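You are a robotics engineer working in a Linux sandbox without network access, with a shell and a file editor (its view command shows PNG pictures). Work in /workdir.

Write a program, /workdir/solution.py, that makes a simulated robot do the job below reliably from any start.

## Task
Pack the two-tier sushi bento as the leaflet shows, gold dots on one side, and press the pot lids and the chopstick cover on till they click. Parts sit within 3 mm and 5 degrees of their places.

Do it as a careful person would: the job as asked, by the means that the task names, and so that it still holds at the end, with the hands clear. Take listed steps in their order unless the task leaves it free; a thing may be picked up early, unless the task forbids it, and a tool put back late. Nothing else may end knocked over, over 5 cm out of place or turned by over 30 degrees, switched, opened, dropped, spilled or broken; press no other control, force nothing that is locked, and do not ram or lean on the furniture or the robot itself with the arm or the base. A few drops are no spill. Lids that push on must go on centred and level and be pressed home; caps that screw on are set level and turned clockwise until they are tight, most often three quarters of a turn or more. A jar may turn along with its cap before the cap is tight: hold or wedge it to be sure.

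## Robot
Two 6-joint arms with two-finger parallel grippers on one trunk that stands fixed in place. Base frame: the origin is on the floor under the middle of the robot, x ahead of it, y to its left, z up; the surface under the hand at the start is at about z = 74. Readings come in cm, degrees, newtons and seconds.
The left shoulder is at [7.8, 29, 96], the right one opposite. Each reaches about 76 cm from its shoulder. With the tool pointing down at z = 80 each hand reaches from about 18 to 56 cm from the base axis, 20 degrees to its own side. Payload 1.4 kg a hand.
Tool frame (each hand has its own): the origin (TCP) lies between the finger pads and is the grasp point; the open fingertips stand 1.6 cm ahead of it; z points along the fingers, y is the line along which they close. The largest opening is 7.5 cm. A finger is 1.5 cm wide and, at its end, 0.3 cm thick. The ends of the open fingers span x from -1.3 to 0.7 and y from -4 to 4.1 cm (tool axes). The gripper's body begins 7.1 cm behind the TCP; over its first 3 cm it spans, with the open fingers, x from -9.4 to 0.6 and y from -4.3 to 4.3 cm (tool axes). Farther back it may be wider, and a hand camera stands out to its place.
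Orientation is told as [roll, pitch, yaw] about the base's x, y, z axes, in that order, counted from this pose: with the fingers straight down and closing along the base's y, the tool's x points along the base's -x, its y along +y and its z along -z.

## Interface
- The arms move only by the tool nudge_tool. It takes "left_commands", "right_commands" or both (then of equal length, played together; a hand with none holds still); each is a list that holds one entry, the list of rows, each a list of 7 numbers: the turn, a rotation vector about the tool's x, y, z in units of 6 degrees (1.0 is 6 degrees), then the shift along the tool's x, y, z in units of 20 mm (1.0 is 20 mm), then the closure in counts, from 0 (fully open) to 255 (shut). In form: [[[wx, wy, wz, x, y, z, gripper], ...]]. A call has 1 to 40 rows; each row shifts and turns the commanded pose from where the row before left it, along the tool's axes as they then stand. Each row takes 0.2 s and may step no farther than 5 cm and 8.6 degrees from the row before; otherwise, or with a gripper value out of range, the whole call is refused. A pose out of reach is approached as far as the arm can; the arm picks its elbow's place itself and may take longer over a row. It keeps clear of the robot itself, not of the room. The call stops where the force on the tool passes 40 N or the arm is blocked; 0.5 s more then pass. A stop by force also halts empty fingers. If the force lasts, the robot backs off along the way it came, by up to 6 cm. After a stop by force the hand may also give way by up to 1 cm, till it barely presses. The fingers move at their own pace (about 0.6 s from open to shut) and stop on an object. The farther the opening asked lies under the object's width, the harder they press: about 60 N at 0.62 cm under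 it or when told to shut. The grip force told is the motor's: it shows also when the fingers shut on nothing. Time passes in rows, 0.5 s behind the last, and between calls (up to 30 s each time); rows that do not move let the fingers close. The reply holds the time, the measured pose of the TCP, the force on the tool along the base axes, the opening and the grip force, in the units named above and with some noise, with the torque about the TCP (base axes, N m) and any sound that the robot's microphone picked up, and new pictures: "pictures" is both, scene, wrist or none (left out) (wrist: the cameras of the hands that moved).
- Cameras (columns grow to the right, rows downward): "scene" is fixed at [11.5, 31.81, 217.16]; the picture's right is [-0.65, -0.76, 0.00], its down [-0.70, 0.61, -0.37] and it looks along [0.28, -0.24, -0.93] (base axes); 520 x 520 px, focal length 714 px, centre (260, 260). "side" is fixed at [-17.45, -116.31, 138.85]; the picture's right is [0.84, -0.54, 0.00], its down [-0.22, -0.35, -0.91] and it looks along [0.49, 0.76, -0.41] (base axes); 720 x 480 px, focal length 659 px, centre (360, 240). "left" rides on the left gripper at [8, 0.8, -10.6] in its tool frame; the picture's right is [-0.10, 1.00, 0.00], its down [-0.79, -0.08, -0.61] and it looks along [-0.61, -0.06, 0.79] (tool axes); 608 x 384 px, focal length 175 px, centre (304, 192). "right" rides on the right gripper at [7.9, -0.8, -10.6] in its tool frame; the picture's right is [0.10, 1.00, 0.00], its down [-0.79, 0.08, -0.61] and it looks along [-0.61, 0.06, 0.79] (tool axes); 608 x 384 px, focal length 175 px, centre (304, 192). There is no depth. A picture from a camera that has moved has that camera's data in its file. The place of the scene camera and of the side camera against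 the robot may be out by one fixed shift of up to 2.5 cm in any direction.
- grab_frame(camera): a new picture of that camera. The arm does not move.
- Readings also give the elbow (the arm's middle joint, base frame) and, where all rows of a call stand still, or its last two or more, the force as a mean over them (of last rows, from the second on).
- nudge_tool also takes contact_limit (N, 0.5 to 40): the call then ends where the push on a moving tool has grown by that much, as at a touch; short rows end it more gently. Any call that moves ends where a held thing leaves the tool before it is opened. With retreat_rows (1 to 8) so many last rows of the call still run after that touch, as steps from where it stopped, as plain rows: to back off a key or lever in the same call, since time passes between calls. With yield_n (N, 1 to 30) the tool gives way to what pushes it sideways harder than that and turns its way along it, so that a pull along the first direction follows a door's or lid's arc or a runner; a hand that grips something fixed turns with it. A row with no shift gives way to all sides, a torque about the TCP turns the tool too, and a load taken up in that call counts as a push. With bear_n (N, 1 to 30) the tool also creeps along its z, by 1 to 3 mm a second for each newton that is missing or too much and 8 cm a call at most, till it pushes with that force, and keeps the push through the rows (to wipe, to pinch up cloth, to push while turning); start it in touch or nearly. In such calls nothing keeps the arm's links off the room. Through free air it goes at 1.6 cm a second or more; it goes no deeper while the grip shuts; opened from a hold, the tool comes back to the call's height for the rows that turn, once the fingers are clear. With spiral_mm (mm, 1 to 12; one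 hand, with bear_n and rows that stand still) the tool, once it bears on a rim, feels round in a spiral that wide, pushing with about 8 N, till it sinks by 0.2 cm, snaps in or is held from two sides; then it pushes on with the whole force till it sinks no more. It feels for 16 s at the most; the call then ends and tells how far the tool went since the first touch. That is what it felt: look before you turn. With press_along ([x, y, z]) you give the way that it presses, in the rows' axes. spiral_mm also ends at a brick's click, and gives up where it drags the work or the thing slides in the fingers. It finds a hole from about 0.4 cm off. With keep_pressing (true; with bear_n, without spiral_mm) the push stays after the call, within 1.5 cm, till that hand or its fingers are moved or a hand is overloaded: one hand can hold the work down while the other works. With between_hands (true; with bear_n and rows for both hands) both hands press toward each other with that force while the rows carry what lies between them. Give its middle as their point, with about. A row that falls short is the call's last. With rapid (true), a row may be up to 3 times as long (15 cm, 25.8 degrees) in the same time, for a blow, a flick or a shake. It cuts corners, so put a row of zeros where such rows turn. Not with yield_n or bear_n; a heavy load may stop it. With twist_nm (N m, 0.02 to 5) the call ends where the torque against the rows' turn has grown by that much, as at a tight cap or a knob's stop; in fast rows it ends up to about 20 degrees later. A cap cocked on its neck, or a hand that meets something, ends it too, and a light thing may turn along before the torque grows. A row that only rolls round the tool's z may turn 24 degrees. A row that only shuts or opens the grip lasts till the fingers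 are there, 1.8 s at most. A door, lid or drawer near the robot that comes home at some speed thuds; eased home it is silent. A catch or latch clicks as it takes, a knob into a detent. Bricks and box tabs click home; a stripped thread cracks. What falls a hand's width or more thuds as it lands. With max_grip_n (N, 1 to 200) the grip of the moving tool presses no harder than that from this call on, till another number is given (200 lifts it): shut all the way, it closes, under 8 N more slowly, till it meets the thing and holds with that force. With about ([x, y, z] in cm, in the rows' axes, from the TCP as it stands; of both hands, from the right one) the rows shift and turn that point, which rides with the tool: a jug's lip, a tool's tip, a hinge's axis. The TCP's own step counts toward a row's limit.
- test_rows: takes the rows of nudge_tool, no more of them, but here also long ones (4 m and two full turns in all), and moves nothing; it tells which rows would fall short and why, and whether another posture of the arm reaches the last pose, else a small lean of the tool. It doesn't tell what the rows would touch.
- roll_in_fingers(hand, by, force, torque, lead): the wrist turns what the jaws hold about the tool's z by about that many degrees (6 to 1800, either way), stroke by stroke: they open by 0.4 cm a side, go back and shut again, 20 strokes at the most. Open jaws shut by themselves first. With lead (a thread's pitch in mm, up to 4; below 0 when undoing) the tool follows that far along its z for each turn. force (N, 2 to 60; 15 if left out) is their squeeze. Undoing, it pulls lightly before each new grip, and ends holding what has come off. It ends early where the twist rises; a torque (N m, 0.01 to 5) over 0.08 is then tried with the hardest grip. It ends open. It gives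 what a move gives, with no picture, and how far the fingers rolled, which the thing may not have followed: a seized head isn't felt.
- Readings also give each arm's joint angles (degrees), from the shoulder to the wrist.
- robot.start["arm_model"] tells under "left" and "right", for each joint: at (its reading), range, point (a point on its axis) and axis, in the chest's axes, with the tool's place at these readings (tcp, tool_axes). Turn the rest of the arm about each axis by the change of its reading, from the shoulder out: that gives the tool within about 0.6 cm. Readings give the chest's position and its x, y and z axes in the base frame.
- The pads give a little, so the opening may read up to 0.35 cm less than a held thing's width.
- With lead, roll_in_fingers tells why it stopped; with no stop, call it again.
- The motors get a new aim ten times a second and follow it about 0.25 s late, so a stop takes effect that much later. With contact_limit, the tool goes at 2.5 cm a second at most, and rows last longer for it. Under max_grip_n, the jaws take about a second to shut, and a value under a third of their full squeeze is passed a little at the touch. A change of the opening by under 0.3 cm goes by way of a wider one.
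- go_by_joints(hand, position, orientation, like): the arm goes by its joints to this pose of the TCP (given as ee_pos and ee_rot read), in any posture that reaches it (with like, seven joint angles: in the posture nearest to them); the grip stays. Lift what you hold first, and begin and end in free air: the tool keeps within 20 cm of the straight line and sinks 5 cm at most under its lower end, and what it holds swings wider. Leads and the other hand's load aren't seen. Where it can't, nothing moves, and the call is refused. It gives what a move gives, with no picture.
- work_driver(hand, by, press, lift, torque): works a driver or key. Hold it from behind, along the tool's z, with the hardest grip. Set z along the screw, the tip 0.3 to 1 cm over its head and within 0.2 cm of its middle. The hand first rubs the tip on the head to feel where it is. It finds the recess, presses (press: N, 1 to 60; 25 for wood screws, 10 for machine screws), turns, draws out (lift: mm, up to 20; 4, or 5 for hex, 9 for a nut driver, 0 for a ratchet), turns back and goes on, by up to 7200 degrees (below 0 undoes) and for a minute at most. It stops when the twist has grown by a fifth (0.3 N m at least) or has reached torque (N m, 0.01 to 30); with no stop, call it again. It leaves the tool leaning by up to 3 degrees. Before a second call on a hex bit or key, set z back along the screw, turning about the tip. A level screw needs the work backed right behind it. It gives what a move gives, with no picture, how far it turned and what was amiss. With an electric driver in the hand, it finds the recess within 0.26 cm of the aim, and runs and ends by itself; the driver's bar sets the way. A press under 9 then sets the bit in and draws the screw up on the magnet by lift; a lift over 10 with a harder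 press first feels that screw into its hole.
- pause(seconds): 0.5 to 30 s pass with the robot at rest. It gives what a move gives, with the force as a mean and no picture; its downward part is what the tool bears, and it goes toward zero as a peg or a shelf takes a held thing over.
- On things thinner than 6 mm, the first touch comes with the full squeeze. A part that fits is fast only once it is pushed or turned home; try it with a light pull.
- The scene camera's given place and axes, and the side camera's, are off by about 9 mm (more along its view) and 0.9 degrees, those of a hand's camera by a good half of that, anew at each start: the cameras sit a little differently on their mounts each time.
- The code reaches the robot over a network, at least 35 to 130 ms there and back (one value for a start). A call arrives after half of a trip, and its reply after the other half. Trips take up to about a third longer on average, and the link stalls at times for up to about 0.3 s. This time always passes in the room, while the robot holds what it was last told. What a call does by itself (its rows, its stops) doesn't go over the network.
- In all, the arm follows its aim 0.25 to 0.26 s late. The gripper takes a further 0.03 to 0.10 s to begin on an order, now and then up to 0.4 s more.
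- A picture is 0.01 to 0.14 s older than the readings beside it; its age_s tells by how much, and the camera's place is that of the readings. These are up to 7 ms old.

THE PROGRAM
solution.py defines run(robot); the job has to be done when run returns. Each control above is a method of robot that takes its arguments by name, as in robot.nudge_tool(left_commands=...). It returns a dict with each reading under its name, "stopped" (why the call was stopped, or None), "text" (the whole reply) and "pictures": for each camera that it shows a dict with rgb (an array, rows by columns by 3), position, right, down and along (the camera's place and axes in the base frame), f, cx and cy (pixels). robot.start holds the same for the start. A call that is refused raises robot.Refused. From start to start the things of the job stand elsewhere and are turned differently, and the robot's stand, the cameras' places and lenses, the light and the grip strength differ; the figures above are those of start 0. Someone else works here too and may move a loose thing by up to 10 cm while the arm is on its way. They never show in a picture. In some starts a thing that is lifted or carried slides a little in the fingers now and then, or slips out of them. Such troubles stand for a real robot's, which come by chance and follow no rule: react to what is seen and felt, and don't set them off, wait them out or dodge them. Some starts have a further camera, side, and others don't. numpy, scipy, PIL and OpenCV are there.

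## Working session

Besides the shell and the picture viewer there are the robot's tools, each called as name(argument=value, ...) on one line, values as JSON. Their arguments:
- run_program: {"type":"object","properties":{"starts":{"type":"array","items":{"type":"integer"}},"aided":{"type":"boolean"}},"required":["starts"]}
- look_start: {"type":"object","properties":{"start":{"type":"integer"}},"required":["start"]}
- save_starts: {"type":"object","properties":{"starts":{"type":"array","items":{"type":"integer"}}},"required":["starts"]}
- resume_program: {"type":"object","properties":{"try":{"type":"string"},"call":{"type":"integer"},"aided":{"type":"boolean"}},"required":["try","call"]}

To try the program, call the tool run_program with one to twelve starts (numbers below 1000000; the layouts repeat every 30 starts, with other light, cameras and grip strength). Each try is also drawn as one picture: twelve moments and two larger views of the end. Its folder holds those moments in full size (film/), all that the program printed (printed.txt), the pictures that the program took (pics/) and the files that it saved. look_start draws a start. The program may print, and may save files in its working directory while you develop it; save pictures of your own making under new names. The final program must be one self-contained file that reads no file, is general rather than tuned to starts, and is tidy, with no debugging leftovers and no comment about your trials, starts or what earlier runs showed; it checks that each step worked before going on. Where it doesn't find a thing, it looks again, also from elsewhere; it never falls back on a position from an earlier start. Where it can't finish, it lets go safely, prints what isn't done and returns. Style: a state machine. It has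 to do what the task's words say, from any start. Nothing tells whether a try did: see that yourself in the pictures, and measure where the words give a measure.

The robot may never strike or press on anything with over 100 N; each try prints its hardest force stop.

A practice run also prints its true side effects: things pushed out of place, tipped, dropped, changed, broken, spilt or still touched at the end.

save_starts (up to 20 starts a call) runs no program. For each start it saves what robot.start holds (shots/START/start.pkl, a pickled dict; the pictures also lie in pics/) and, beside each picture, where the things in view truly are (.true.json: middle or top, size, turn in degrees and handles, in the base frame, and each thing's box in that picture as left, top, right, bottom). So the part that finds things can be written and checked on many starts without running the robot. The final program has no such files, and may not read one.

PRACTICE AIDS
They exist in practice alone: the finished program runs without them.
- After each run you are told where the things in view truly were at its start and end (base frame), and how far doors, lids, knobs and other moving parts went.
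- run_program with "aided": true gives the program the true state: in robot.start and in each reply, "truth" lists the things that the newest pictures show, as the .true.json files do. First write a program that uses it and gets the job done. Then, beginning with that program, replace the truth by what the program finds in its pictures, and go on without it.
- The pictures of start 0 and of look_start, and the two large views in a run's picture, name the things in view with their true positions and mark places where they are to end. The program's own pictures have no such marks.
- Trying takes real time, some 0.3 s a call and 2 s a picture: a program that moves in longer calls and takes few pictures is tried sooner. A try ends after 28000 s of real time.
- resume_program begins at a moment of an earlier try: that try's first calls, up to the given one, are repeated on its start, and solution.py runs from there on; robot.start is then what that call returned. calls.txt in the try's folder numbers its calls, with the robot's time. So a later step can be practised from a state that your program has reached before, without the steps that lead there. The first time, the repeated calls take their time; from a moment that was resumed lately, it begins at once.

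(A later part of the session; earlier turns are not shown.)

```bash
cd /workdir && wc -l m/*.py && cat m/g_space.py
```

```text
   245 m/a_geometry.py
   241 m/b_parts.py
   306 m/c_vision.py
   260 m/d_world.py
   222 m/e_arm.py
   175 m/f_sight.py
   504 m/g_space.py
   568 m/h_task.py
  2521 total


# -------------------------------------------------------------------------------- the work space

SHELF_BOX = box((-20, 16), (-45, 45), (TABLE, 88))
SHELF = Body([SHELF_BOX])
WHOLE_TABLE = np.array([16.0, -95.0]), np.array([90.0, 50.0])
NEIGHBOURS = np.array([step for step in product((-1, 0, 1), repeat=2) if any(step)])
SWEEP = [(26, -65), (44, -66), (60, -55), (28, -35), (48, -25), (28, -5), (46, 0), (64, 5), (28, 20), (48, 22)]


class Workspace:
    """The table with its parts, the arms and the cameras: looks, finds things and finds ways."""

    def __init__(self, robot):
        self.robot, self.model = robot, Model()
        self.arms = self.right, self.left = Arm(robot, self.model, 'right'), Arm(robot, self.model, 'left')
        picture = robot.start['pictures']['scene']
        self.overhead = Node(self.model, None, camera_pose(picture), spread(1.8, 2.0, 1.0, 1.0))
        self.overhead_gain = colour_gain([picture])
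        self.scene, self.extent, self.racks, self.recent = None, None, [], []
        self.mistakes, self.bad_spots, self.bad_poses = [], [], []

    # Room to move

    def gaps(self, body, pose, reach, ignore=(), hollows=True):
        """The gaps, up to reach, between a body at this pose and the things about it, with or
        without their hollows, and its height over the table."""
        corners = place(pose, body.corners)
        low, high = corners.min(0) - reach, corners.max(0) + reach
        gaps = [SHELF.gap(body, pose, reach)]
        for part in self.model.parts:
            at, margin = part.world(), 1.5 if part.kind is LEAFLET else 0.0
            near = (np.maximum(low - at[:3, 3], at[:3, 3] - high) < part.kind.radius + part.kind.height).all()
            if near and part not in ignore and not isinstance(part.parent, Tool):
                other = part.kind.body if hollows else part.kind.hull
                gaps.append(other.gap(body, inverse(at) @ pose, reach + margin) - margin)
        return np.array(gaps), low[2] + reach - TABLE

    def room(self, arm, pose, reach):
        """How much room, up to reach, the hand and what it holds have with the tool at this pose.
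        The height over the table counts half, as unknown things may lie there."""
        bodies = [(hand_body(round(max(arm.width, arm.opening), 1)), pose)]
        if arm.held:
            bodies.append((arm.held.kind.hull, pose @ arm.held.pose))
        gaps = [self.gaps(body, at, reach, hollows=False) for body, at in bodies]
        return min(min(between.min(), (above - 0.6) / 2) for between, above in gaps)

    def hover(self, arm, pose, least=3.0):
        """The lowest pose above this one that has room all round."""
        for height in np.arange(least, 14, 0.5):
            if self.room(arm, shift(z=height) @ pose, 1.4) >= 1.3:
                break
        return shift(z=height) @ pose

    def lift(self, arm):
        """Takes the hand straight up till it has room."""
        if self.room(arm, arm.pose(), 1.2) < 1.1:
            arm.slide(self.hover(arm, arm.pose(), 0.5), 0.7)

    def route(self, arm, end):
        """Joint angles by way of which the arm gets through free air to these. The farther it is
        from the start and from the end, the more room it keeps."""
        start = arm.tool.angles
        ends = [arm.tool.pose_at(q) for q in (start, end)]
        rooms = [self.room(arm, pose, 3.0) - 0.3 for pose in ends]

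        def free(q, growth):
            pose = arm.tool.pose_at(q)
            needs = [room + growth * (miss(pose, near)[0] + miss(pose, near)[2] / 8) for room, near in zip(rooms, ends)]
            return self.room(arm, pose, 2.6) >= min(2.5, *needs)

        for growth, pull, rise in product((0.3, 0.0), (0, 15, 30), (0, 2, 4, 7, 10, 14, 18)):
            height = min(pose[2, 3] for pose in ends) + rise
            above = [within_range(arm.tool.angles_for(shift(z=max(height - pose[2, 3], 0)) @ pose)) for pose in ends]
            middle = within_range((above[0] + above[1]) / 2 + pull * np.array([0, -1, 1.2, -0.2, 0, 0]))
            way = [start, above[0], middle, above[1], end]
            between = (q for a, b in zip(way, way[1:]) for q in np.linspace(a, b, 2 + int(np.abs(b - a).max() / 2))[1:])
            if all(free(q, growth) for q in between):
                log('  route', growth, pull, rise)  #D
                return way[1:]
        raise Trouble(f'no free way for the {arm.side} arm')

    def other(self, arm):
        return self.left if arm is self.right else self.right

    def go(self, arm, angles):
        self.lift(arm)
        arm.swing(self.route(arm, within_range(angles)))

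    def travel(self, arm, pose):
        self.park(self.other(arm))
        self.go(arm, arm.tool.angles_for(pose))

    def park(self, arm, angles=None):
        angles = REST[arm.side] if angles is None else angles
        if np.abs(arm.tool.angles - angles).max() > 5:
            self.go(arm, angles)

    # Looking

    def look(self, arm, *wanted):
        return self.observe(arm, arm.picture(), [part for part in wanted if part])

    def observe(self, arm, picture, wanted):
        """Corrects the model by the parts near a hand's camera, the wanted ones first. Tells for
        each of those what track tells."""
        view, model = arm.view(picture), self.model
        for part in {*wanted, *(each.base() for each in wanted)} - {arm.held}:
            model.loosen(part, spread(0.03, 0, 0, 0.2))
        results = [(track_held if part is arm.held else track)(model, view, arm.camera, part) for part in wanted]
        for part in model.parts:
            middle = place(inverse(arm.camera.world()), part.world()[None, :3, 3])[0]
            near = middle[2] > 0 and norm(middle) < 18 + 1.5 * part.kind.radius
            if near and part.kind.outlines and part not in wanted and part is not arm.held:
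                notice(model, view, arm.camera, part)
        view.pose = arm.camera.world()
        self.recent = self.recent[-5:] + [view]
        snap(self, view, arm.camera, wanted, results)  #D
        return results

    def viewpoint(self, arm, point, distance, spin=0.0, side=0.0, heading=None):
        """A pose from which the hand's camera sees a point from about this far; with a heading, from straight above."""
        bearing, best = (arm.bearing(point), 0) if heading is None else (heading, -15)
        farther, tilt = np.array(list(product((0, 3, 6, 10, 15, 22, 30), (0, 12, 24, 36, 48, -8, -15, -30)))).T
        sights = np.array([shift(*(distance + more) * np.array([0.26, 0, -0.97]) + [-8, 0, 10.6]) for more in farther])
        poses = upright(*point, bearing) @ turn('y', -tilt) @ turn('x', side) @ turn('z', spin) @ DOWN @ sights
        costs = farther + ((tilt - best) / 15) ** 2 + strain(arm.tool.angles_for(poses))
        for pose in poses[np.argsort(costs)[:np.isfinite(costs).sum()]]:
            hidden = SHELF_BOX.hides((pose @ arm.camera.pose)[:3, 3], point[None], 2.0)[0] and point[0] > 18
            if not hidden and self.room(arm, pose, 3.0) >= 2.4:
                return pose
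        return None

    def nearest_arm(self, point):
        return min(self.arms, key=lambda arm: norm(point[:2] - arm.foot))

    def look_from_above(self):
        for arm in self.arms:
            self.park(arm, ASIDE)
        picture = self.robot.grab_frame(camera='scene')['pictures']['scene']
        self.scene = View(picture, self.overhead_gain, self.overhead.world())

    def glimpse(self, part):
        """Where a large dark part shows in a new picture from above."""
        self.look_from_above()
        hit = search([self.scene], LID, TABLE, part.world()[:2, 3] - 5, part.world()[:2, 3] + 5)[0]
        return upright(hit.x, hit.y, TABLE, hit.yaw)

    def calibrate(self, arm, part, kinds):
        """Learns an arm's errors, and its camera's mount and colours, from views of a large part;
        they also tell which of these kinds it is."""
        shots, before = [], self.glimpse(part)
        for distance, spin, side in ((27, 0, 0), (25, 30, 8), (22, 70, 0), (20, 15, -10), (23, -30, 8), (21, -70, 0),
                                     (19, -15, -8), (25, 0, 15)):
            pose = self.viewpoint(arm, part.world()[:3, 3] + 2 * UP, distance, spin, side)
            if pose is not None:
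                self.travel(arm, pose)
                shots.append((arm.picture(), arm.reply))
        if len(shots) < 4:
            raise Trouble(f'the {arm.side} camera cannot get near the {part}')
        aside, _, turned = miss(nearest_turn(180, self.glimpse(part), before), before)
        if aside > 0.7 or turned > 5:
            raise Trouble(f'the {part} has been moved')
        self.learn(arm, part, kinds, shots)

    def learn(self, arm, part, kinds, shots):
        self.model.loosen(part, spread(3, 0, 0, 5))
        pictures, latest = [picture for picture, _ in shots], arm.reply
        arm.gain = colour_gain(pictures)
        if not fit_fingers(self.model, pictures, arm.gain, arm.camera, arm.width):
            raise Trouble(f'the {arm.side} camera does not see its fingers')
        results = {kind: [] for kind in kinds}
        for picture, reply in shots:
            arm.take(reply)
            for part.kind in kinds:
                results[part.kind].append(measure(self.model, arm.view(picture), arm.camera, part))
        scores = {kind: np.mean([fit.share / (1 + surprise / 25) for fit, surprise in results[kind]]) for kind in kinds}
        part.kind = max(kinds, key=scores.get)
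        log('scores', arm.side, [(kind.name, round(score, 2)) for kind, score in scores.items()])  #D
        if scores[part.kind] < 0.4:
            raise Trouble(f'the {arm.side} camera does not make out the {part}')
        steps = np.array([fit.step for fit, _ in results[part.kind]]) / spread(1, 1, 3, 3)
        for k in np.argsort(norm(steps - np.median(steps, 0))):
            arm.take(shots[k][1])
            view = arm.view(pictures[k])
            track(self.model, view, arm.camera, part)
            view.pose = arm.camera.world()
            self.recent = self.recent[-7:] + [view]
            snap(self, view, arm.camera, [part], [])  #D
        arm.take(latest)
        log('errors', arm.side, arm.tool.errors)  #D

    # Finding things

    def candidates(self, kind, views, count=1):
        """The best places for a part of this kind in what the known parts leave free of the views."""
        self.scene.pose = self.overhead.world()
        yaws = np.arange(-125, -54, 2.5) if kind is LEAFLET else np.arange(0, 180, 3) if kind.radius > 6 else None
        low, high = WHOLE_TABLE[0] + min(0.7 * kind.radius, kind.plan[:, 1].max() + 2), WHOLE_TABLE[1] - (0, 1.5 * kind.radius)
        return search([view.without(self.model.parts) for view in views], kind, rest_height(kind), low, high, yaws, count)

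    def add(self, kind, hit):
        log('found', kind.name, np.array(hit))  #D
        return Part(self.model, kind, upright(hit.x, hit.y, rest_height(kind), hit.yaw),
                    rest_spread(kind) + spread(2.5 if kind.large else 0.2, 0, 0, 0))

    def register(self, part):
        """Corrects the overhead camera and a large part by each other."""
        track(self.model, self.scene, self.overhead, part)

    def lose(self, part):
        self.model.parts.remove(part)

    def find(self, kind, count, views, least=0.15):
        """Adds up to so many parts of a kind to the model."""
        return [self.add(kind, hit) for hit in self.candidates(kind, views, count) if hit.score > least]

    def confirm(self, part):
        """Makes sure of a part by a close look, or else takes it out of the model."""
        try:
            found = self.identify(part)
        except Trouble:
            found = False
        if not found:
            self.mistakes.append(part.kind)
            self.lose(part)
        return found

    def spot(self, part, reach):
        """Whether a small part shows from above within reach of its place; it is then taken to lie where it shows."""
        x, y, z = part.world()[:3, 3]
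        floor = z if z > TABLE + 2 else rest_height(part.kind)
        hit = search([self.scene], part.kind, floor, (x - reach, y - reach), (x + reach, y + reach))[0]
        if hit.score > 0.1:
            part.put(None, upright(hit.x, hit.y, floor, hit.yaw), rest_spread(part.kind))
        return hit.score > 0.1

    def refresh(self, kinds):
        """Brings the model up to date from above; kinds lists the parts that should lie about."""
        self.look_from_above()
        for part in [part for part in self.model.parts if part.parent is None and part.kind.outlines]:
            if part.kind.large:
                self.register(part)
            elif part.kind is not CHOPSTICK and not self.spot(part, 1.2):
                self.lose(part)
        self.complete(kinds, self.scene)

    def complete(self, kinds, view, least=0.15):
        """Adds the parts of these kinds that the model lacks and that show from above, unless that view has misled twice."""
        for kind in sorted(dict.fromkeys(kinds), key=lambda kind: (kind is CHOPSTICK) - (kind is ROLL)):
            lacking = kinds.count(kind) - sum(part.kind is kind for part in self.model.parts)
            if lacking > 0 and self.mistakes.count(kind) < 2:
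                self.find(kind, lacking, [view], least)

    def sweep(self):
        """Gives views of the whole table: one from above, then some through the hands' cameras."""
        self.look_from_above()
        yield self.scene
        for point in np.c_[SWEEP, np.full(len(SWEEP), TABLE)]:
            arm = self.nearest_arm(point)
            pose = self.viewpoint(arm, point, 26)
            if pose is not None:
                self.travel(arm, pose)
                self.look(arm)
                yield self.recent[-1]

    def seek(self, kind):
        """Searches the table for one more part of a kind, and makes sure of it by a close look."""
        hits, wrong = [hit for view in self.sweep() for hit in self.candidates(kind, [view], 2)], []
        for hit in sorted(hits, reverse=True):
            if hit.score > 0.05 and len(wrong) < 6 and all(math.dist(hit[1:3], spot) > 2 for spot in wrong):
                part = self.add(kind, hit)
                if self.confirm(part):
                    return part
                wrong.append(hit[1:3])
        return None

    def oversee(self, part, host):
        """Looks into a tier from over its middle, so that its whole rim shows, and tells whether a part is seen in it."""
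        point = (host.world() @ shift(z=host.kind.height))[:3, 3]
        arm = self.nearest_arm(point)
        self.lift(arm)
        arm.opening = WIDEST
        pose = self.viewpoint(arm, point, 17, heading=wrap(yaw_of(host.world()) + 90, 180))
        if pose is None:
            return self.identify(part, host)
        self.travel(arm, pose)
        return self.look(arm, host, part)[1] or self.identify(part, host)

    def identify(self, part, host=None):
        """Takes a close look at a part, and from other sides if it is not made out or to tell which way round it lies."""
        misses = 0
        for side, spin in ((0, 0), (1, 0), (-1, 0), (1, 40), (-1, -40), (1, -40), (-1, 40)):
            point = place(part.world(), np.array([[0, side * part.kind.radius, part.kind.height / 2]]))[0]
            arm = self.nearest_arm(point)
            self.lift(arm)
            if not arm.held:
                arm.opening = WIDEST
            pose = self.viewpoint(arm, point, 15 + part.kind.height, spin)
            if pose is None:
                continue
            self.travel(arm, pose)
            seen = self.look(arm, host, part)[-1]
            misses += seen is False
            if misses > (2 if part.kind is DIVIDER else 1):
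                return False
            if seen and (part.facing > 0.9 or not (part.kind.mark or part.kind is CHOPSTICK)):
                return True
        return False

    def plans(self):
        """The corners of each part on a map of the table, which has two cells to the cm."""
        return {part: ((place(part.world(), part.kind.body.corners)[:, :2] - WHOLE_TABLE[0]) * 2).astype(np.int32)
                for part in self.model.parts}

    def chart(self):
        """Notes how far the table is known to go, and where the racks stand, which are of its colour."""
        plans = self.plans()
        self.extent = cv2.convexHull(np.vstack(list(plans.values())))
        racked = ([plan for part, plan in plans.items() if part.kind is kind] for kind in (DIVIDER, CHOPSTICK))
        self.racks = [cv2.convexHull(np.vstack(group)) for group in racked if group]

    def bare(self, colours, part):
        """A map of where a surface of these colours is bare but for this part."""
        xs, ys = (np.arange(a, b, 0.5, np.float32) for a, b in zip(*WHOLE_TABLE))
        bare = ground_map([self.scene], colours, [TABLE], xs, ys)[0]
        bare = (cv2.medianBlur(bare, 3) > 0.5).astype(np.uint8)
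        for rack in self.racks:
            cv2.fillConvexPoly(bare, rack, 0)
            cv2.polylines(bare, [rack], True, 0, 6)
        for other, plan in self.plans().items():
            cv2.fillConvexPoly(bare, cv2.convexHull(plan), int(other is part))
        return bare

    def free_spots(self, part, seat):
        """Poses on the table or, for food, on the board in which a part can be set down on its way to a seat,
        if possible with bare table behind them for a low hand, and away from the spots that have given trouble."""
        self.look_from_above()
        bare, board, both = (self.bare(colours, part) for colours in (BARE, BOARD, BARE + BOARD))
        inside = cv2.fillConvexPoly(np.zeros_like(bare), self.extent, 1)
        room, clear, on_board, on_both = (cv2.distanceTransform(area, cv2.DIST_L2, 5) / 2
                                          for area in (bare * inside, bare, board * inside, both))
        if part.kind in FOOD:
            room = np.maximum(room, np.minimum(on_board + 0.3 * part.kind.radius, on_both) * (on_board > 2))
        grid = WHOLE_TABLE[0] + np.stack(np.indices(bare.shape)[::-1], -1) / 2
        feet = [self.nearest_arm(pose[:3, 3]).foot for pose in (part.world(), seat)]
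        cost = np.maximum(*(np.abs(norm(grid - foot) - 42) for foot in feet)) + 4 * np.maximum(part.kind.radius + 3 - room, 0)
        back = (feet[0] - grid) / norm(feet[0] - grid)[..., None]
        for behind in (12, 16):
            cost += 3 * np.maximum(4 - sample(clear, (grid + behind * back - WHOLE_TABLE[0]) * 2), 0)
        cost += 5 * np.maximum(norm(grid - feet[0]) - 62, 0)
        for spot in self.bad_spots:
            cost[norm(grid - spot) < 4] = np.inf
        cost[room < part.kind.radius + 0.8] = np.inf
        spots = []
        for _ in range(5):
            spot = grid.reshape(-1, 2)[cost.argmin()]
            if np.isfinite(cost.min()):
                spots += [upright(*spot, TABLE, yaw) for yaw in np.arange(0, part.kind.period or 1, 30)]
            cost[norm(grid - spot) < 5] = np.inf
        return spots

    # Holding

    def take_hold(self, arm, part, grasp):
        """Fixes a part to a hand whose fingers have shut on it and so have centred it."""
        part.align(arm.pose() @ inverse(grasp.pose))
        self.model.hand_over(part, arm.tool)
        part.pose = pose_of(step_of(part.pose @ grasp.pose) * [1, 0, 1, 0, 1, 0]) @ inverse(grasp.pose)
        self.model.loosen(part, spread(0.06, 0.06, 1.5, 1.5))
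        arm.held = part

    def let_go(self, arm, host):
        """Opens the fingers as far as there is room, and takes them straight up."""
        part = arm.held
        arm.ease()
        if host:
            self.model.hand_over(part, host)
            self.model.loosen(part, spread(0.15, 0.1, 1.5, 2))
            arm.held = None
        else:
            self.drop(arm, rest_height(part.kind), rest_spread(part.kind))
        for opening in np.minimum(arm.width + np.array([2.0, 1.6, 1.2, 0.8]), WIDEST):
            if self.gaps(hand_body(round(opening, 1)), arm.pose(), 0.5, (part,))[0].min() > 0.35:
                break
        arm.open(opening)
        arm.rise(2.0)
        self.lift(arm)

    def drop(self, arm, floor, sigma):
        """Takes a part that has left the fingers to lie somewhere under them, at about this height."""
        part, arm.held = arm.held, None
        pose = part.world()
        part.put(None, upright(*pose[:2, 3], floor, yaw_of(pose)), sigma)

    # Planning

    def poke(self, arm, point):
        """The steepest pose in easy reach that has the fingertips at this point."""
        pitches = np.array([8, 15, 22, 30, 38, 46])
        tools = upright(*point, arm.bearing(point)) @ turn('y', -pitches) @ DOWN @ shift(z=-FINGERTIP)
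        return tools[np.argmin(strain(arm.tool.angles_for(shift(z=2) @ tools)) + (pitches / 20) ** 2)]

    def distrust(self, arm, tools):
        """An extra cost for those poses of a tool that are like ones that have given trouble."""
        return sum(3.0 * (norm(tools[:, :3, 3] - pose[:3, 3]) < 2.5) * (np.abs(tools - pose)[:, :3, :3].max((1, 2)) < 0.3)
                   for side, pose in self.bad_poses if side == arm.side)

    def effort(self, arm, part, pose, grasp, spare, limit=np.inf):
        """The least cost, and the tool's pose for it, of holding a part so at this pose, in any
        turn that leaves the part as it is. spare is how much wider than the part the fingers open."""
        tools = pose @ part.kind.turns @ grasp.pose
        costs = (strain(arm.tool.angles_for(tools)) + strain(arm.tool.angles_for(shift(z=5.0) @ tools))) / 2
        costs += self.distrust(arm, tools)
        ignore = () if np.allclose(pose, part.world()) and not grasp.rough else (part,)
        best = limit, None
        for k in np.argsort(costs):
            if costs[k] >= best[0]:
                break
            tool = shift(z=spare / 2 * abs(tools[k, 2, 1])) @ tools[k]
            gaps, above = self.gaps(hand_body(round(min(grasp.width + spare, WIDEST), 1)), tool, 0.6, ignore)
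            cost = costs[k] + 4 * np.square(1 - gaps / 0.6).sum()
            if gaps.min() > 0.08 and above > (-0.2 if grasp.rough else 0.08) and cost < best[0]:
                best = cost, tools[k]
        return best if best[1] is not None else (np.inf, None)

    def best_grasp(self, arm, part, start, end, final, limit=np.inf):
        """The cost and the grasp with which an arm best takes a part from one pose, or from where it lies, to
        another. For the final move the hand should be steep, as its camera then sees best where the part goes."""
        best = limit, None
        for grasp in part.kind.grasps:
            cost = grasp.cost
            if final:
                cost += np.inf if grasp.rough else (max(lean_of(grasp.pose @ DOWN) - 15, 0) / 10) ** 2
            for at, held, spare in ((grasp.basis(part) if start is None else start, grasp.reaching(), 1.6), (end, grasp, 0.8)):
                if cost < best[0]:
                    cost += self.effort(arm, part, at, held, spare, best[0] - cost)[0]
            if cost < best[0]:
                best = cost, grasp
        return best if best[1] else (np.inf, None)

    def fingertips_fit(self, arm, part, tool):
        gaps, above = self.gaps(hand_body(0), tool, 0.7, (part,))
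        return np.isfinite(strain(arm.tool.angles_for(tool))) and min(gaps.min(), above) > 0.5

    def drag_pose(self, arm, part, point, spare):
        """The tool's pose with its shut fingers at this point on top of a part, and with room to draw back so far.
        Their backs, on the camera's side, are too smooth to drag it."""
        angles = np.array(list(product(range(-60, 61, 15), range(20, 77, 4), range(-90, 91, 30))))
        heading, pitch, spin = angles.T
        tools = (upright(*point, arm.bearing(point)) @ turn('z', heading) @ turn('y', -pitch) @ turn('z', spin)
                 @ DOWN @ shift(z=-FINGERTIP))
        joints = arm.tool.angles_for(shift(z=1.5) @ tools)
        costs = strain(joints) + (np.maximum(70 - joints[:, 2], 0) / 20) ** 2 + pitch / 40 + self.distrust(arm, tools)
        costs += np.where(-tools[:, 2, 0] > 0.54, np.inf, 20 * np.maximum(-tools[:, 2, 0] - 0.42, 0))
        back = shift(*turn('z', arm.bearing(point))[:3, 0] * -spare)
        for k in np.argsort(costs)[:np.isfinite(costs).sum()]:
            if self.fingertips_fit(arm, part, tools[k]) and self.fingertips_fit(arm, part, back @ tools[k]):
                return tools[k]
        return None

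    def drag_way(self, arm, part, tool, steps, final, limit):
        """The cost of the best way, made of these steps, on which the tool can drag a part to where it is
        easy to grasp, or at least a little nearer, and the tool's poses on it."""
        start, bare = part.world(), self.bare(BARE, part).astype(np.float32)
        tips = (tool @ shift(z=FINGERTIP))[:3, 3]
        queue, seen, best = [(0.0, (0, 0, 0), 0, [])], set(), (limit, None)
        while queue and queue[0][0] < best[0]:
            cost, way, _, tools = heappop(queue)
            if way in seen:
                continue
            seen.add(way)
            pose = shift(*way) @ start
            at = upright(*tips + way, arm.bearing(tips + way) - arm.bearing(tips)) @ shift(*-tips) @ tool
            if tools:
                if self.gaps(part.kind.hull, pose, 0.6, (part,))[0].min() < 0.5 or not self.fingertips_fit(arm, part, at):
                    continue
                gain = math.dist(start[:2, 3], arm.foot) - math.dist(pose[:2, 3], arm.foot)
                total = cost + min(self.best_grasp(arm, part, pose, pose, final, best[0] - cost)[0], 50 - 4 * min(gain, 3))
                best = (total, tools + [at]) if total < best[0] else best
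            for step in steps:
                edges = place(shift(*step) @ pose, part.kind.body.points)[:, :2]
                cluttered = 2 - 2 * sample(bare, (edges[None] - WHOLE_TABLE[0]) * 2).mean()
                rate = cluttered + (0.25 if part.kind.large else 0.5)
                heappush(queue, (cost + norm(step) * rate, tuple(way + step), len(seen), tools + [at]))
        return best

    def drag_plan(self, arm, part):
        """The tool's poses for dragging a part that is hard to grasp where it lies. A small part would tip
        over unless it is drawn straight away from the side on which the fingertips lie."""
        pose, best = part.world(), (50.0, None)
        final = part.kind.large or self.best_grasp(arm, part, None, pose, False)[1] is not None
        headings = [yaw_of(pose)] if part.kind.large else arm.bearing(pose[:3, 3]) + np.array([0, -25, 25, -50, 50])
        for spare, spot, heading in product((4, 0) if part.kind.large else (1,), part.kind.spots, headings):
            frame = upright(*pose[:3, 3], heading)
            steps = (2 * NEIGHBOURS if part.kind.large else np.array([[-1, 0]])) @ (frame[:3, :2].T * 64).round() / 64
            tool = self.drag_pose(arm, part, (frame @ shift(*spot))[:3, 3] + 0.3 * UP, spare)
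            if tool is not None:
                cost, tools = self.drag_way(arm, part, tool, steps, final, best[0])
                best = (cost - 2, tools) if tools else best
        if best[1] is None:
            raise Trouble(f'the {part} is out of reach')
        return best[1]
```

```bash
cd /workdir && sed -n 1,420p m/h_task.py
```

```text
# -------------------------------------------------------------------------------------- the job

# A step puts a part of some kind on its seat in the frame of the host, maybe through a gate: a close fit that begins
# at some height over the seat and has play in two of x, y and yaw. A part with a push is pressed on till it clicks.
Step = namedtuple('Step', 'kind host seat gate push', defaults=(None, 0.0))
Gate = namedtuple('Gate', 'height play')
# A move takes a part to a seat; with no host, that is a free spot from where another move can take it on.
Move = namedtuple('Move', 'cost arm grasp host seat')

UPPER_FLOOR = FOOT + FLOOR
SLOT, RIM, RING = Gate(2.8, (0, 0.12, 1.0)), Gate(FOOT, (0.1, 0.1, 0)), Gate(0.5, (0.15, 0.15, 0))
STEPS = [
    *(Step(DIVIDER, BLACK_TIER, upright(x, 0, FLOOR, 90), SLOT) for x in (SLOT_X, -SLOT_X)),
    *(Step(MAKI[filling], BLACK_TIER, shift(x, y, FLOOR))
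      for filling, x in (('carrot', -CELL_X), ('avocado', 0), ('cabbage', CELL_X)) for y in (ROW_Y, -ROW_Y)),
    Step(RED_TIER, BLACK_TIER, shift(z=TIER_HEIGHT - FOOT), RIM),
    Step(DIVIDER, RED_TIER, upright(SLOT_X, 0, UPPER_FLOOR, 90), SLOT),
    Step(CHILLI_POT, RED_TIER, shift(CELL_X, ROW_Y, UPPER_FLOOR), RING),
    Step(PEANUT_POT, RED_TIER, shift(CELL_X, -ROW_Y, UPPER_FLOOR), RING),
    *(Step(POT_LID, pot, shift(z=1.6), Gate(0.6, (0.12, 0.12, 0)), 25) for pot in (CHILLI_POT, PEANUT_POT)),
    Step(ROLL, RED_TIER, shift(-6.3, 0.05, UPPER_FLOOR)),
    Step(BALL, RED_TIER, shift(-0.55, 0.07, UPPER_FLOOR)),
    Step(LID, RED_TIER, shift(z=TIER_HEIGHT), RIM),
    *(Step(CHOPSTICK, LID, shift(0, y, CRADLE_BED), Gate(0.9, (0, 0.2, 1.5))) for y in (CRADLE_Y, -CRADLE_Y)),
    Step(COVER, LID, shift(z=PLATE_TOP), Gate(1.5, (0.15, 0.15, 0)), 34),
]
KINDS = [step.kind for step in STEPS]
NUDGES = np.array([(0, 0), (0, 0), (1, 0), (-1, 0), (0, 1), (0, -1), (1, 1), (-1, -1), (1, -1), (-1, 1)])
# How a divider may stand beside its seat, clear of walls and ribs.
ASKEW = [upright(0, 1.5, 0, yaw) for yaw in (30, -30)]
ROLLING = 0.65  # how far the roll goes from one of its flats to the next
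PATIENCE = 8


class State(Enum):
    SURVEY = auto()
    CHOOSE = auto()
    SEARCH = auto()
    LOCATE = auto()
    PLAN = auto()
    DRAW_NEARER = auto()
    APPROACH = auto()
    GRASP = auto()
    CARRY = auto()
    STAND_ASKEW = auto()
    TURN_ACROSS = auto()
    SET_DOWN = auto()
    LAY_ASIDE = auto()
    RELEASE = auto()
    PRESS = auto()
    CHECK = auto()
    ROLL_BACK = auto()
    INSPECT = auto()
    RECOVER = auto()
    PUT_BACK = auto()
    FINISH = auto()
    DONE = auto()


class Job:
    """The state machine. Each state is a method that returns the next state."""

    def __init__(self, robot):
        self.robot, self.space = robot, Workspace(robot)
        self.model = self.space.model
        self.placed, self.uncovered = [None] * len(STEPS), []
        self.troubles, self.redone, self.dragged = [[] for _ in STEPS], [0] * len(STEPS), [0] * len(STEPS)
        self.index, self.part, self.move, self.origin, self.clicks = 0, None, None, None, 0
        self.spots, self.target, self.rolled, self.strokes = [], None, 0, 0

    def run(self, state):
        while state is not State.DONE:
            state = checkpoint(self, state)  #D
            try:
                state = getattr(self, state.name.lower())()
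            except (Trouble, self.robot.Refused, np.linalg.LinAlgError) as trouble:
                log('TROUBLE', trouble)  #D
                state = self.after(state, trouble)
        if not all(self.placed):
            print('Not done:', ', '.join(step.kind.name for step, part in zip(STEPS, self.placed) if not part))
            print('Because', self.troubles[self.index][-1])

    def after(self, state, trouble):
        """The state that follows some trouble."""
        self.troubles[self.index].append(str(trouble))
        if self.target and state in (State.DRAW_NEARER, State.APPROACH, State.GRASP):
            self.space.bad_poses.append(self.target)
        if not self.given_up():
            return State.SURVEY if state is State.SURVEY else State.RECOVER
        if state is State.FINISH:
            return State.DONE
        return State.PUT_BACK if state is not State.PUT_BACK and self.move and self.move.arm.held else State.FINISH

    def given_up(self):
        return len(self.troubles[self.index]) > PATIENCE or self.redone[self.index] > 4

    @property
    def step(self):
        return STEPS[self.index]

    def parts(self, kind):
        return [part for part in self.model.parts if part.kind is kind]

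    def seat(self, step):
        return self.parts(step.host)[0].world() @ step.seat

    def goal(self, offset=np.eye(4)):
        """Where the present move is to leave the part, or a pose that lies so from there."""
        return nearest_turn(self.part.kind.period, self.move.host.world() @ self.move.seat @ offset, self.part.world())

    def askew(self):
        return min(ASKEW, key=lambda offset: miss(self.part.world(), self.goal(offset))[2])

    def grip(self):
        """Where the tool has to be to grasp the part."""
        grasp = self.move.grasp.reaching()
        return nearest_turn(self.part.kind.period, grasp.basis(self.part), self.move.arm.pose() @ inverse(grasp.pose)) @ grasp.pose

    def holding(self):
        """Whether the fingers stand as wide as the part."""
        return max(self.move.grasp.width - 0.6, 0.1) < self.move.arm.width < self.move.grasp.width + 0.6

    def sits(self, index, part, within):
        """Measures by sight whether the part of a step sits in its place. Lengthwise, the walls see to that for a divider."""
        step = STEPS[index]
        host = self.parts(step.host)[0]
        if not (self.space.oversee if host.kind.mark and not part.kind.large else self.space.identify)(part, host):
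            return False
        seat = self.seat(step)
        part.align(seat)
        log('CHECK', part, step_of(inverse(seat) @ part.world()) * [1, 1, 1, 57, 57, 57])  #D
        above, lean = (0.3, 1.5) if part.kind.large else (0.8, 12) if part.kind is DIVIDER else (0.35, 6)
        if not -2.5 * above < miss(part.world(), seat)[1] < above or lean_of(part.world()) > lean:
            return False
        self.model.lay_flat(part, host, step.seat)
        if part.kind is DIVIDER:
            part.pose = part.pose @ shift((inverse(part.world()) @ self.seat(step))[0, 3])
        aside, _, turned = miss(part.world(), self.seat(step))
        log('  flat', step_of(inverse(self.seat(step)) @ part.world())[:2], '%.2f %.1f' % (aside, turned))  #D
        compare(self.space, [part, host])  #D
        return aside < (0.45 if step.gate else within) and turned < 18 * within

    def undo(self, index):
        """Marks a step as still to be done."""
        self.index, self.placed[index] = index, None
        self.redone[index] += 1
        if self.given_up():
            raise Trouble(f'the {self.step.kind.name} does not stay in its place')

    # States

    def survey(self):
        """Finds everything from above, and learns the errors of arms and cameras."""
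        space = self.space
        space.look_from_above()
        self.model.parts.clear()
        space.find(LEAFLET, 1, [space.scene])
        dark = space.add(BLACK_TIER, min(space.candidates(LID, [space.scene], 2), key=lambda hit: abs(hit.y)))
        space.calibrate(space.right, dark, (BLACK_TIER, LID))
        space.register(dark)
        self.model.parts[:] = [dark]
        space.find(LEAFLET, 1, [space.scene])
        for kind in (LID if dark.kind is BLACK_TIER else BLACK_TIER, RED_TIER, COVER):
            for part in space.find(kind, 1, [space.scene] + space.recent):
                space.register(part)
        space.complete(KINDS, space.scene)
        space.complete(KINDS, View(self.robot.start['pictures']['scene'], space.overhead_gain, space.overhead.world()), 0.35)
        snap(space, space.scene, space.overhead, [], [])  #D
        space.calibrate(space.left, dark, (dark.kind,))
        if not any(map(space.identify, self.parts(BLACK_TIER))):
            raise Trouble('the black tier is not to be found')
        space.chart()
        return State.CHOOSE

    def choose(self):
        """Takes up the first step that is not done, with the part for it that lies nearest to its seat."""
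        if all(self.placed):
            return State.FINISH
        self.index = self.placed.index(None)
        if self.step.kind.large and self.uncovered:
            return State.INSPECT
        loose = [part for part in self.parts(self.step.kind) if part not in self.placed]
        if not loose:
            return State.SEARCH
        self.part = min(loose, key=lambda part: miss(part.world(), self.seat(self.step))[0])
        return State.LOCATE

    def search(self):
        """Looks all over the table for a part that is not where it was."""
        self.part = self.space.seek(self.step.kind)
        if not self.part:
            raise Trouble(f'the {self.step.kind.name} is not to be found')
        return State.PLAN

    def locate(self):
        if not self.space.confirm(self.part):
            raise Trouble(f'the {self.part} is not where it was')
        return State.PLAN

    def plan(self):
        """Chooses the arm and the grasp, and a spot to set the part down on the way if one move will not do."""
        space, part, seat = self.space, self.part, self.seat(self.step)
        self.spots, self.target, leeway = [], None, shift(ROLLING * max(self.rolled, 0))
        moves, detour = [], 20 if part.kind is DIVIDER else 8 if part.kind.large else 2.5
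        for arm in space.arms:
            cost, grasp = space.best_grasp(arm, part, None, seat, True)
            moves.append(Move(cost, arm, grasp, self.parts(self.step.host)[0], self.step.seat @ leeway))
        self.move = min(moves, key=lambda move: move.cost)
        if self.move.cost > detour + 1.5:
            for spot in space.free_spots(part, seat):
                onward = detour + min(space.best_grasp(arm, part, spot, seat, True, self.move.cost + 5)[0] for arm in space.arms)
                self.spots += [spot] if np.isfinite(onward) else []
                for arm in space.arms:
                    cost, grasp = space.best_grasp(arm, part, None, spot, False, self.move.cost - onward)
                    if cost + onward < self.move.cost:
                        self.move = Move(cost + onward, arm, grasp, None, spot)
        if self.move.grasp is None:
            return State.DRAW_NEARER
        log('move', part, self.move.arm.side, '%.1f' % self.move.cost, self.move.host, step_of(self.move.grasp.pose @ DOWN) * [1, 1, 1, 57, 57, 57])  #D
        return State.APPROACH

    def draw_nearer(self):
        """Drags a part to where it is easy to grasp, with the shut fingers on its top."""
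        space, part = self.space, self.part
        arm, start = space.nearest_arm(part.world()[:3, 3]), part.world()
        self.dragged[self.index] += 1
        if self.dragged[self.index] > PATIENCE:
            raise Trouble(f'the {part} is out of reach')
        tools = space.drag_plan(arm, part)
        log('drag', len(tools), arm.tool.angles_for(tools[0]), (tools[0] - start)[:3, 3], (tools[-1] - tools[0])[:3, 3])  #D
        self.target = arm.side, tools[0]
        space.lift(arm)
        arm.shut(20)
        space.travel(arm, space.hover(arm, tools[0]))
        for height in (1.5, -1.0):
            if space.look(arm, part)[0] is False or miss(part.world(), start)[0] > 2:
                raise Trouble(f'the {part} is not where it was')
            tool = shift(*(part.world() - start)[:3, 3]) @ tools[0]
            arm.settle(shift(z=miss(arm.pose(), tool)[1]) @ tool, 0.2, 0.5)
            arm.descend(tool, height, 0.4)
        if miss(arm.pose(), tool)[1] > 0.8:
            raise Trouble(f'the fingers do not come down on the {part}')
        offset, lag = shift(*(arm.pose() - tools[0])[:3, 3]), 0
        for tool in tools[1:]:
            before, expected = arm.pose(), part.world()
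            arm.stroke(offset @ tool, 5 if part.kind.large else 3)
            if miss(arm.pose(), tool)[1] < -1.1:
                self.model.loosen(part, spread(1.5, 0, 0, 5))
                space.bad_poses.append(self.target)
                break
            expected = part.pose = shift(*(arm.pose() - before)[:2, 3]) @ expected
            self.model.loosen(part, spread(0.3, 0, 0, 2))
            seen = space.look(arm, part)[0]
            lag += miss(part.world(), expected)[0]
            log('  dragged', (arm.pose() - tool)[:3, 3], (part.world() - expected)[:3, 3], arm.reply[arm.side + '_force'])  #D
            if seen is False or lag > part.kind.radius / 2 + 0.2:
                break
        arm.ease()
        arm.rise(2.5)
        space.look_from_above()
        if part.kind.large:
            space.register(part)
        else:
            space.spot(part, 3)
        if not space.confirm(part) or miss(part.world(), start)[0] < 0.3:
            raise Trouble(f'the {part} does not come nearer')
        return State.PLAN

    def approach(self):
        """Brings the open fingers about the part; where one of them is lower, it comes down well clear of the part."""
        space, part, (_, arm, grasp, _, _) = self.space, self.part, self.move
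        planned = space.effort(arm, part, grasp.basis(part), grasp.reaching(), 1.6)[1]
        if planned is None:
            raise Trouble(f'the {part} is out of reach')
        self.target, closing = (arm.side, planned), planned[:3, 1]
        clear = shift(*-1.3 * closing[:2] * closing[2])
        arm.opening = min(grasp.width + 1.6, WIDEST)
        space.travel(arm, space.hover(arm, clear @ planned))
        for height in (min(part.kind.height, 2.5) + 0.3, 0):
            if not space.look(arm, part)[0] or miss(self.grip(), planned)[0] > 2.5:
                raise Trouble(f'the {part} is not where it was')
            arm.settle(shift(z=miss(arm.pose(), self.grip())[1]) @ clear @ self.grip(), 0.15, 1.0)
            arm.descend(clear @ self.grip(), height)
            if miss(arm.pose(), self.grip())[1] > height + 0.5 + 1.5 * abs(closing[2]):
                raise Trouble(f'the fingers met something on their way to the {part}')
        return State.GRASP

    def grasp(self):
        """Shuts the fingers, lifts the part a little and makes sure that it has come along."""
        space, part, (_, arm, grasp, _, _) = self.space, self.part, self.move
        space.look(arm, part)
        if not arm.settle(self.grip(), 0.08, 0.15):
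            arm.slide(self.grip())
        arm.shut(part.kind.squeeze)
        log('width', arm.width, grasp.width, arm.reply[arm.side + '_gripper_force'], step_of(inverse(self.grip()) @ arm.pose()) * [1, 1, 1, 57, 57, 57])  #D
        if not self.holding():
            raise Trouble(f'the fingers missed the {part}')
        space.take_hold(arm, part, grasp)
        self.origin = arm.pose()
        arm.rise(2.0)
        seen = space.look(arm, part)[0]
        if (seen is False and grasp.width < 1) or not self.holding():
            raise Trouble(f'the {part} has not come along')
        log('in hand', step_of(part.pose @ grasp.pose) * [1, 1, 1, 57, 57, 57])  #D
        return State.CARRY if self.move.host else State.LAY_ASIDE

    def lower_at(self, tool):
        """Sets the held part down on the table with the tool at this pose; tells whether its way was free."""
        space, arm = self.space, self.move.arm
        space.travel(arm, space.hover(arm, tool, 2))
        arm.settle(shift(z=miss(arm.pose(), tool)[1]) @ tool, 0.2, 0.5)
        arm.descend(tool, -1.5, 0.5)
        if not self.holding():
            raise Trouble(f'the {self.part} is not in the hand')
        return miss(arm.pose(), tool)[1] < 1.1

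    def lay_aside(self):
        """Sets the part down on the chosen spot or, if it meets something there, on another free one."""
        space, part, (_, arm, grasp, _, chosen) = self.space, self.part, self.move
        for spot in [chosen] + self.spots:
            tool = space.effort(arm, part, spot, grasp, 0.8)[1]
            if tool is not None and all(math.dist(spot[:2, 3], bad) > 3 for bad in space.bad_spots):
                if self.lower_at(tool):
                    space.let_go(arm, None)
                    return State.LOCATE
                space.bad_spots.append(spot[:2, 3])
        raise Trouble(f'there is no room to set the {part} down')

    def carry(self):
        """Takes the part over its seat; a large one stays high, so that it does not hide its host."""
        space, part, (_, arm, grasp, host, seat) = self.space, self.part, self.move
        stops = ASKEW if part.kind is DIVIDER else [np.eye(4)]
        for held in (grasp._replace(pose=inverse(part.pose)), grasp):
            efforts = [space.effort(arm, part, host.world() @ seat @ stop, held, 0.8) for stop in stops]
            tool = min(efforts, key=lambda effort: effort[0])[1]
            if tool is not None:
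                space.travel(arm, space.hover(arm, tool, 7 if part.kind.large else 2))
                return State.STAND_ASKEW if part.kind is DIVIDER else State.SET_DOWN
        raise Trouble(f'the {part} cannot be set down as it is held')

    def watch(self, offset=np.eye(4)):
        """Looks at the held part and its host, and tells how far the part is from its goal."""
        seen = self.space.look(self.move.arm, self.part, self.move.host)
        if not self.holding():
            raise Trouble(f'the {self.part} is not in the hand')
        if seen[1] is False:
            raise Trouble(f'the {self.move.host} is not where it was')
        return miss(self.part.world(), self.goal(offset))

    def align(self, offset, height, within):
        """Brings the held part to this height over its seat, by sight; tells whether it got there."""
        arm, part = self.move.arm, self.part
        for _ in range(5):
            aside, above, turned = self.watch(offset)
            tool = self.goal(offset) @ inverse(part.pose)
            log('  align %.2f: %.2f %.2f %.1f' % (height, aside, above, turned))  #D
            error, low = aside + turned * DEG * part.kind.radius / 3, above < height + 0.3
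            if error < within and low:
                break
            if error > 0.3 and not low:
                arm.settle(shift(z=above) @ tool, 0.15, 0.5)
            if not arm.descend(tool, height if above < height + 4 else height + 2):
                return False
            if above < height + 4 and not arm.settle(shift(z=height) @ tool, within * 0.6, 0.15):
                return False
            if error < 2 * within and low:
                break
        return True

    def stand_askew(self):
        """The camera sees a held divider end on, and so cannot tell how it lies in the fingers. It is
        therefore stood askew on the floor of its tier, and gripped afresh there."""
        part, (_, arm, grasp, host, seat), askew = self.part, self.move, self.askew()
        for along in (0, 0.9, -0.9):
            offset = askew @ shift(along)
            if self.align(offset, 5.2, 0.3):
                arm.descend(self.goal(offset) @ inverse(part.pose), 0.2, 0.8)
            if self.watch()[1] < 2:
                break
            arm.rise(1.5)
        else:
            raise Trouble(f'the {part} does not go into the {host}')
        nominal = self.goal(offset) @ grasp.pose
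        arm.open(0.9)
        arm.descend(shift(z=-miss(arm.pose(), nominal)[1]) @ arm.pose(), 0.3)
        arm.shut(part.kind.squeeze)
        self.model.loosen(part, spread(0.05, 1.0, 5, 0) + [0.5, 0, 0, 0, 0, 0])
        self.model.lay_flat(part, host, seat)
        compare(self.space, [part, host])  #D
        return State.TURN_ACROSS

    def turn_across(self):
        """Lifts a divider over the ribs, but not over the rim, and turns it square to the walls. If it
        has then pushed the tier, it stands against a wall, and its seat is taken to lie a little way back."""
        part, arm, askew = self.part, self.move.arm, step_of(self.askew())
        for share in (1, 0.5, 0):
            tool = self.goal(pose_of(askew * share)) @ inverse(part.pose)
            arm.settle(shift(z=SLOT.height + 0.5) @ tool, 0.2, 0.2)
            self.watch()
        along = (inverse(self.move.host.world() @ self.move.seat) @ part.world())[0, 3]
        log('  across', along)  #D
        self.move = self.move._replace(seat=self.move.seat @ shift(along + np.clip(along, -0.15, 0.15)))
        return State.SET_DOWN

    def enter(self, gate):
        """Lowers the held part through a close fit; where it meets an edge it is lifted and tried a little aside.
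        A large part hides its host, so it is left on the edge, where both can be seen before it is taken up again."""
        arm, part = self.move.arm, self.part
        play = np.diag(np.r_[gate.play[:2], 0, 0, 0, gate.play[2] * DEG])
        nudges = NUDGES[:2 if part.kind.large and not self.redone[self.index] else None] @ play[play.any(1)]
        deep = gate.height - 0.25 if self.step.push else max(gate.height / 2 + 0.03, gate.height - 0.8)
        for tries, nudge in enumerate(map(pose_of, nudges), 1):
            if self.align(nudge, gate.height + (0.5 if part.kind.radius > 6 else 0.35), 0.1):
                tool = self.goal(nudge) @ inverse(part.pose)
                if arm.descend(tool, gate.height - 0.2, 0.3) or part.kind is not DIVIDER:
                    arm.descend(tool, -1.0)
            if self.step.push and arm.clicks == self.clicks:
                arm.push(place(part.pose, part.kind.height * UP[None])[0], 10, gate.height + 0.3)
```

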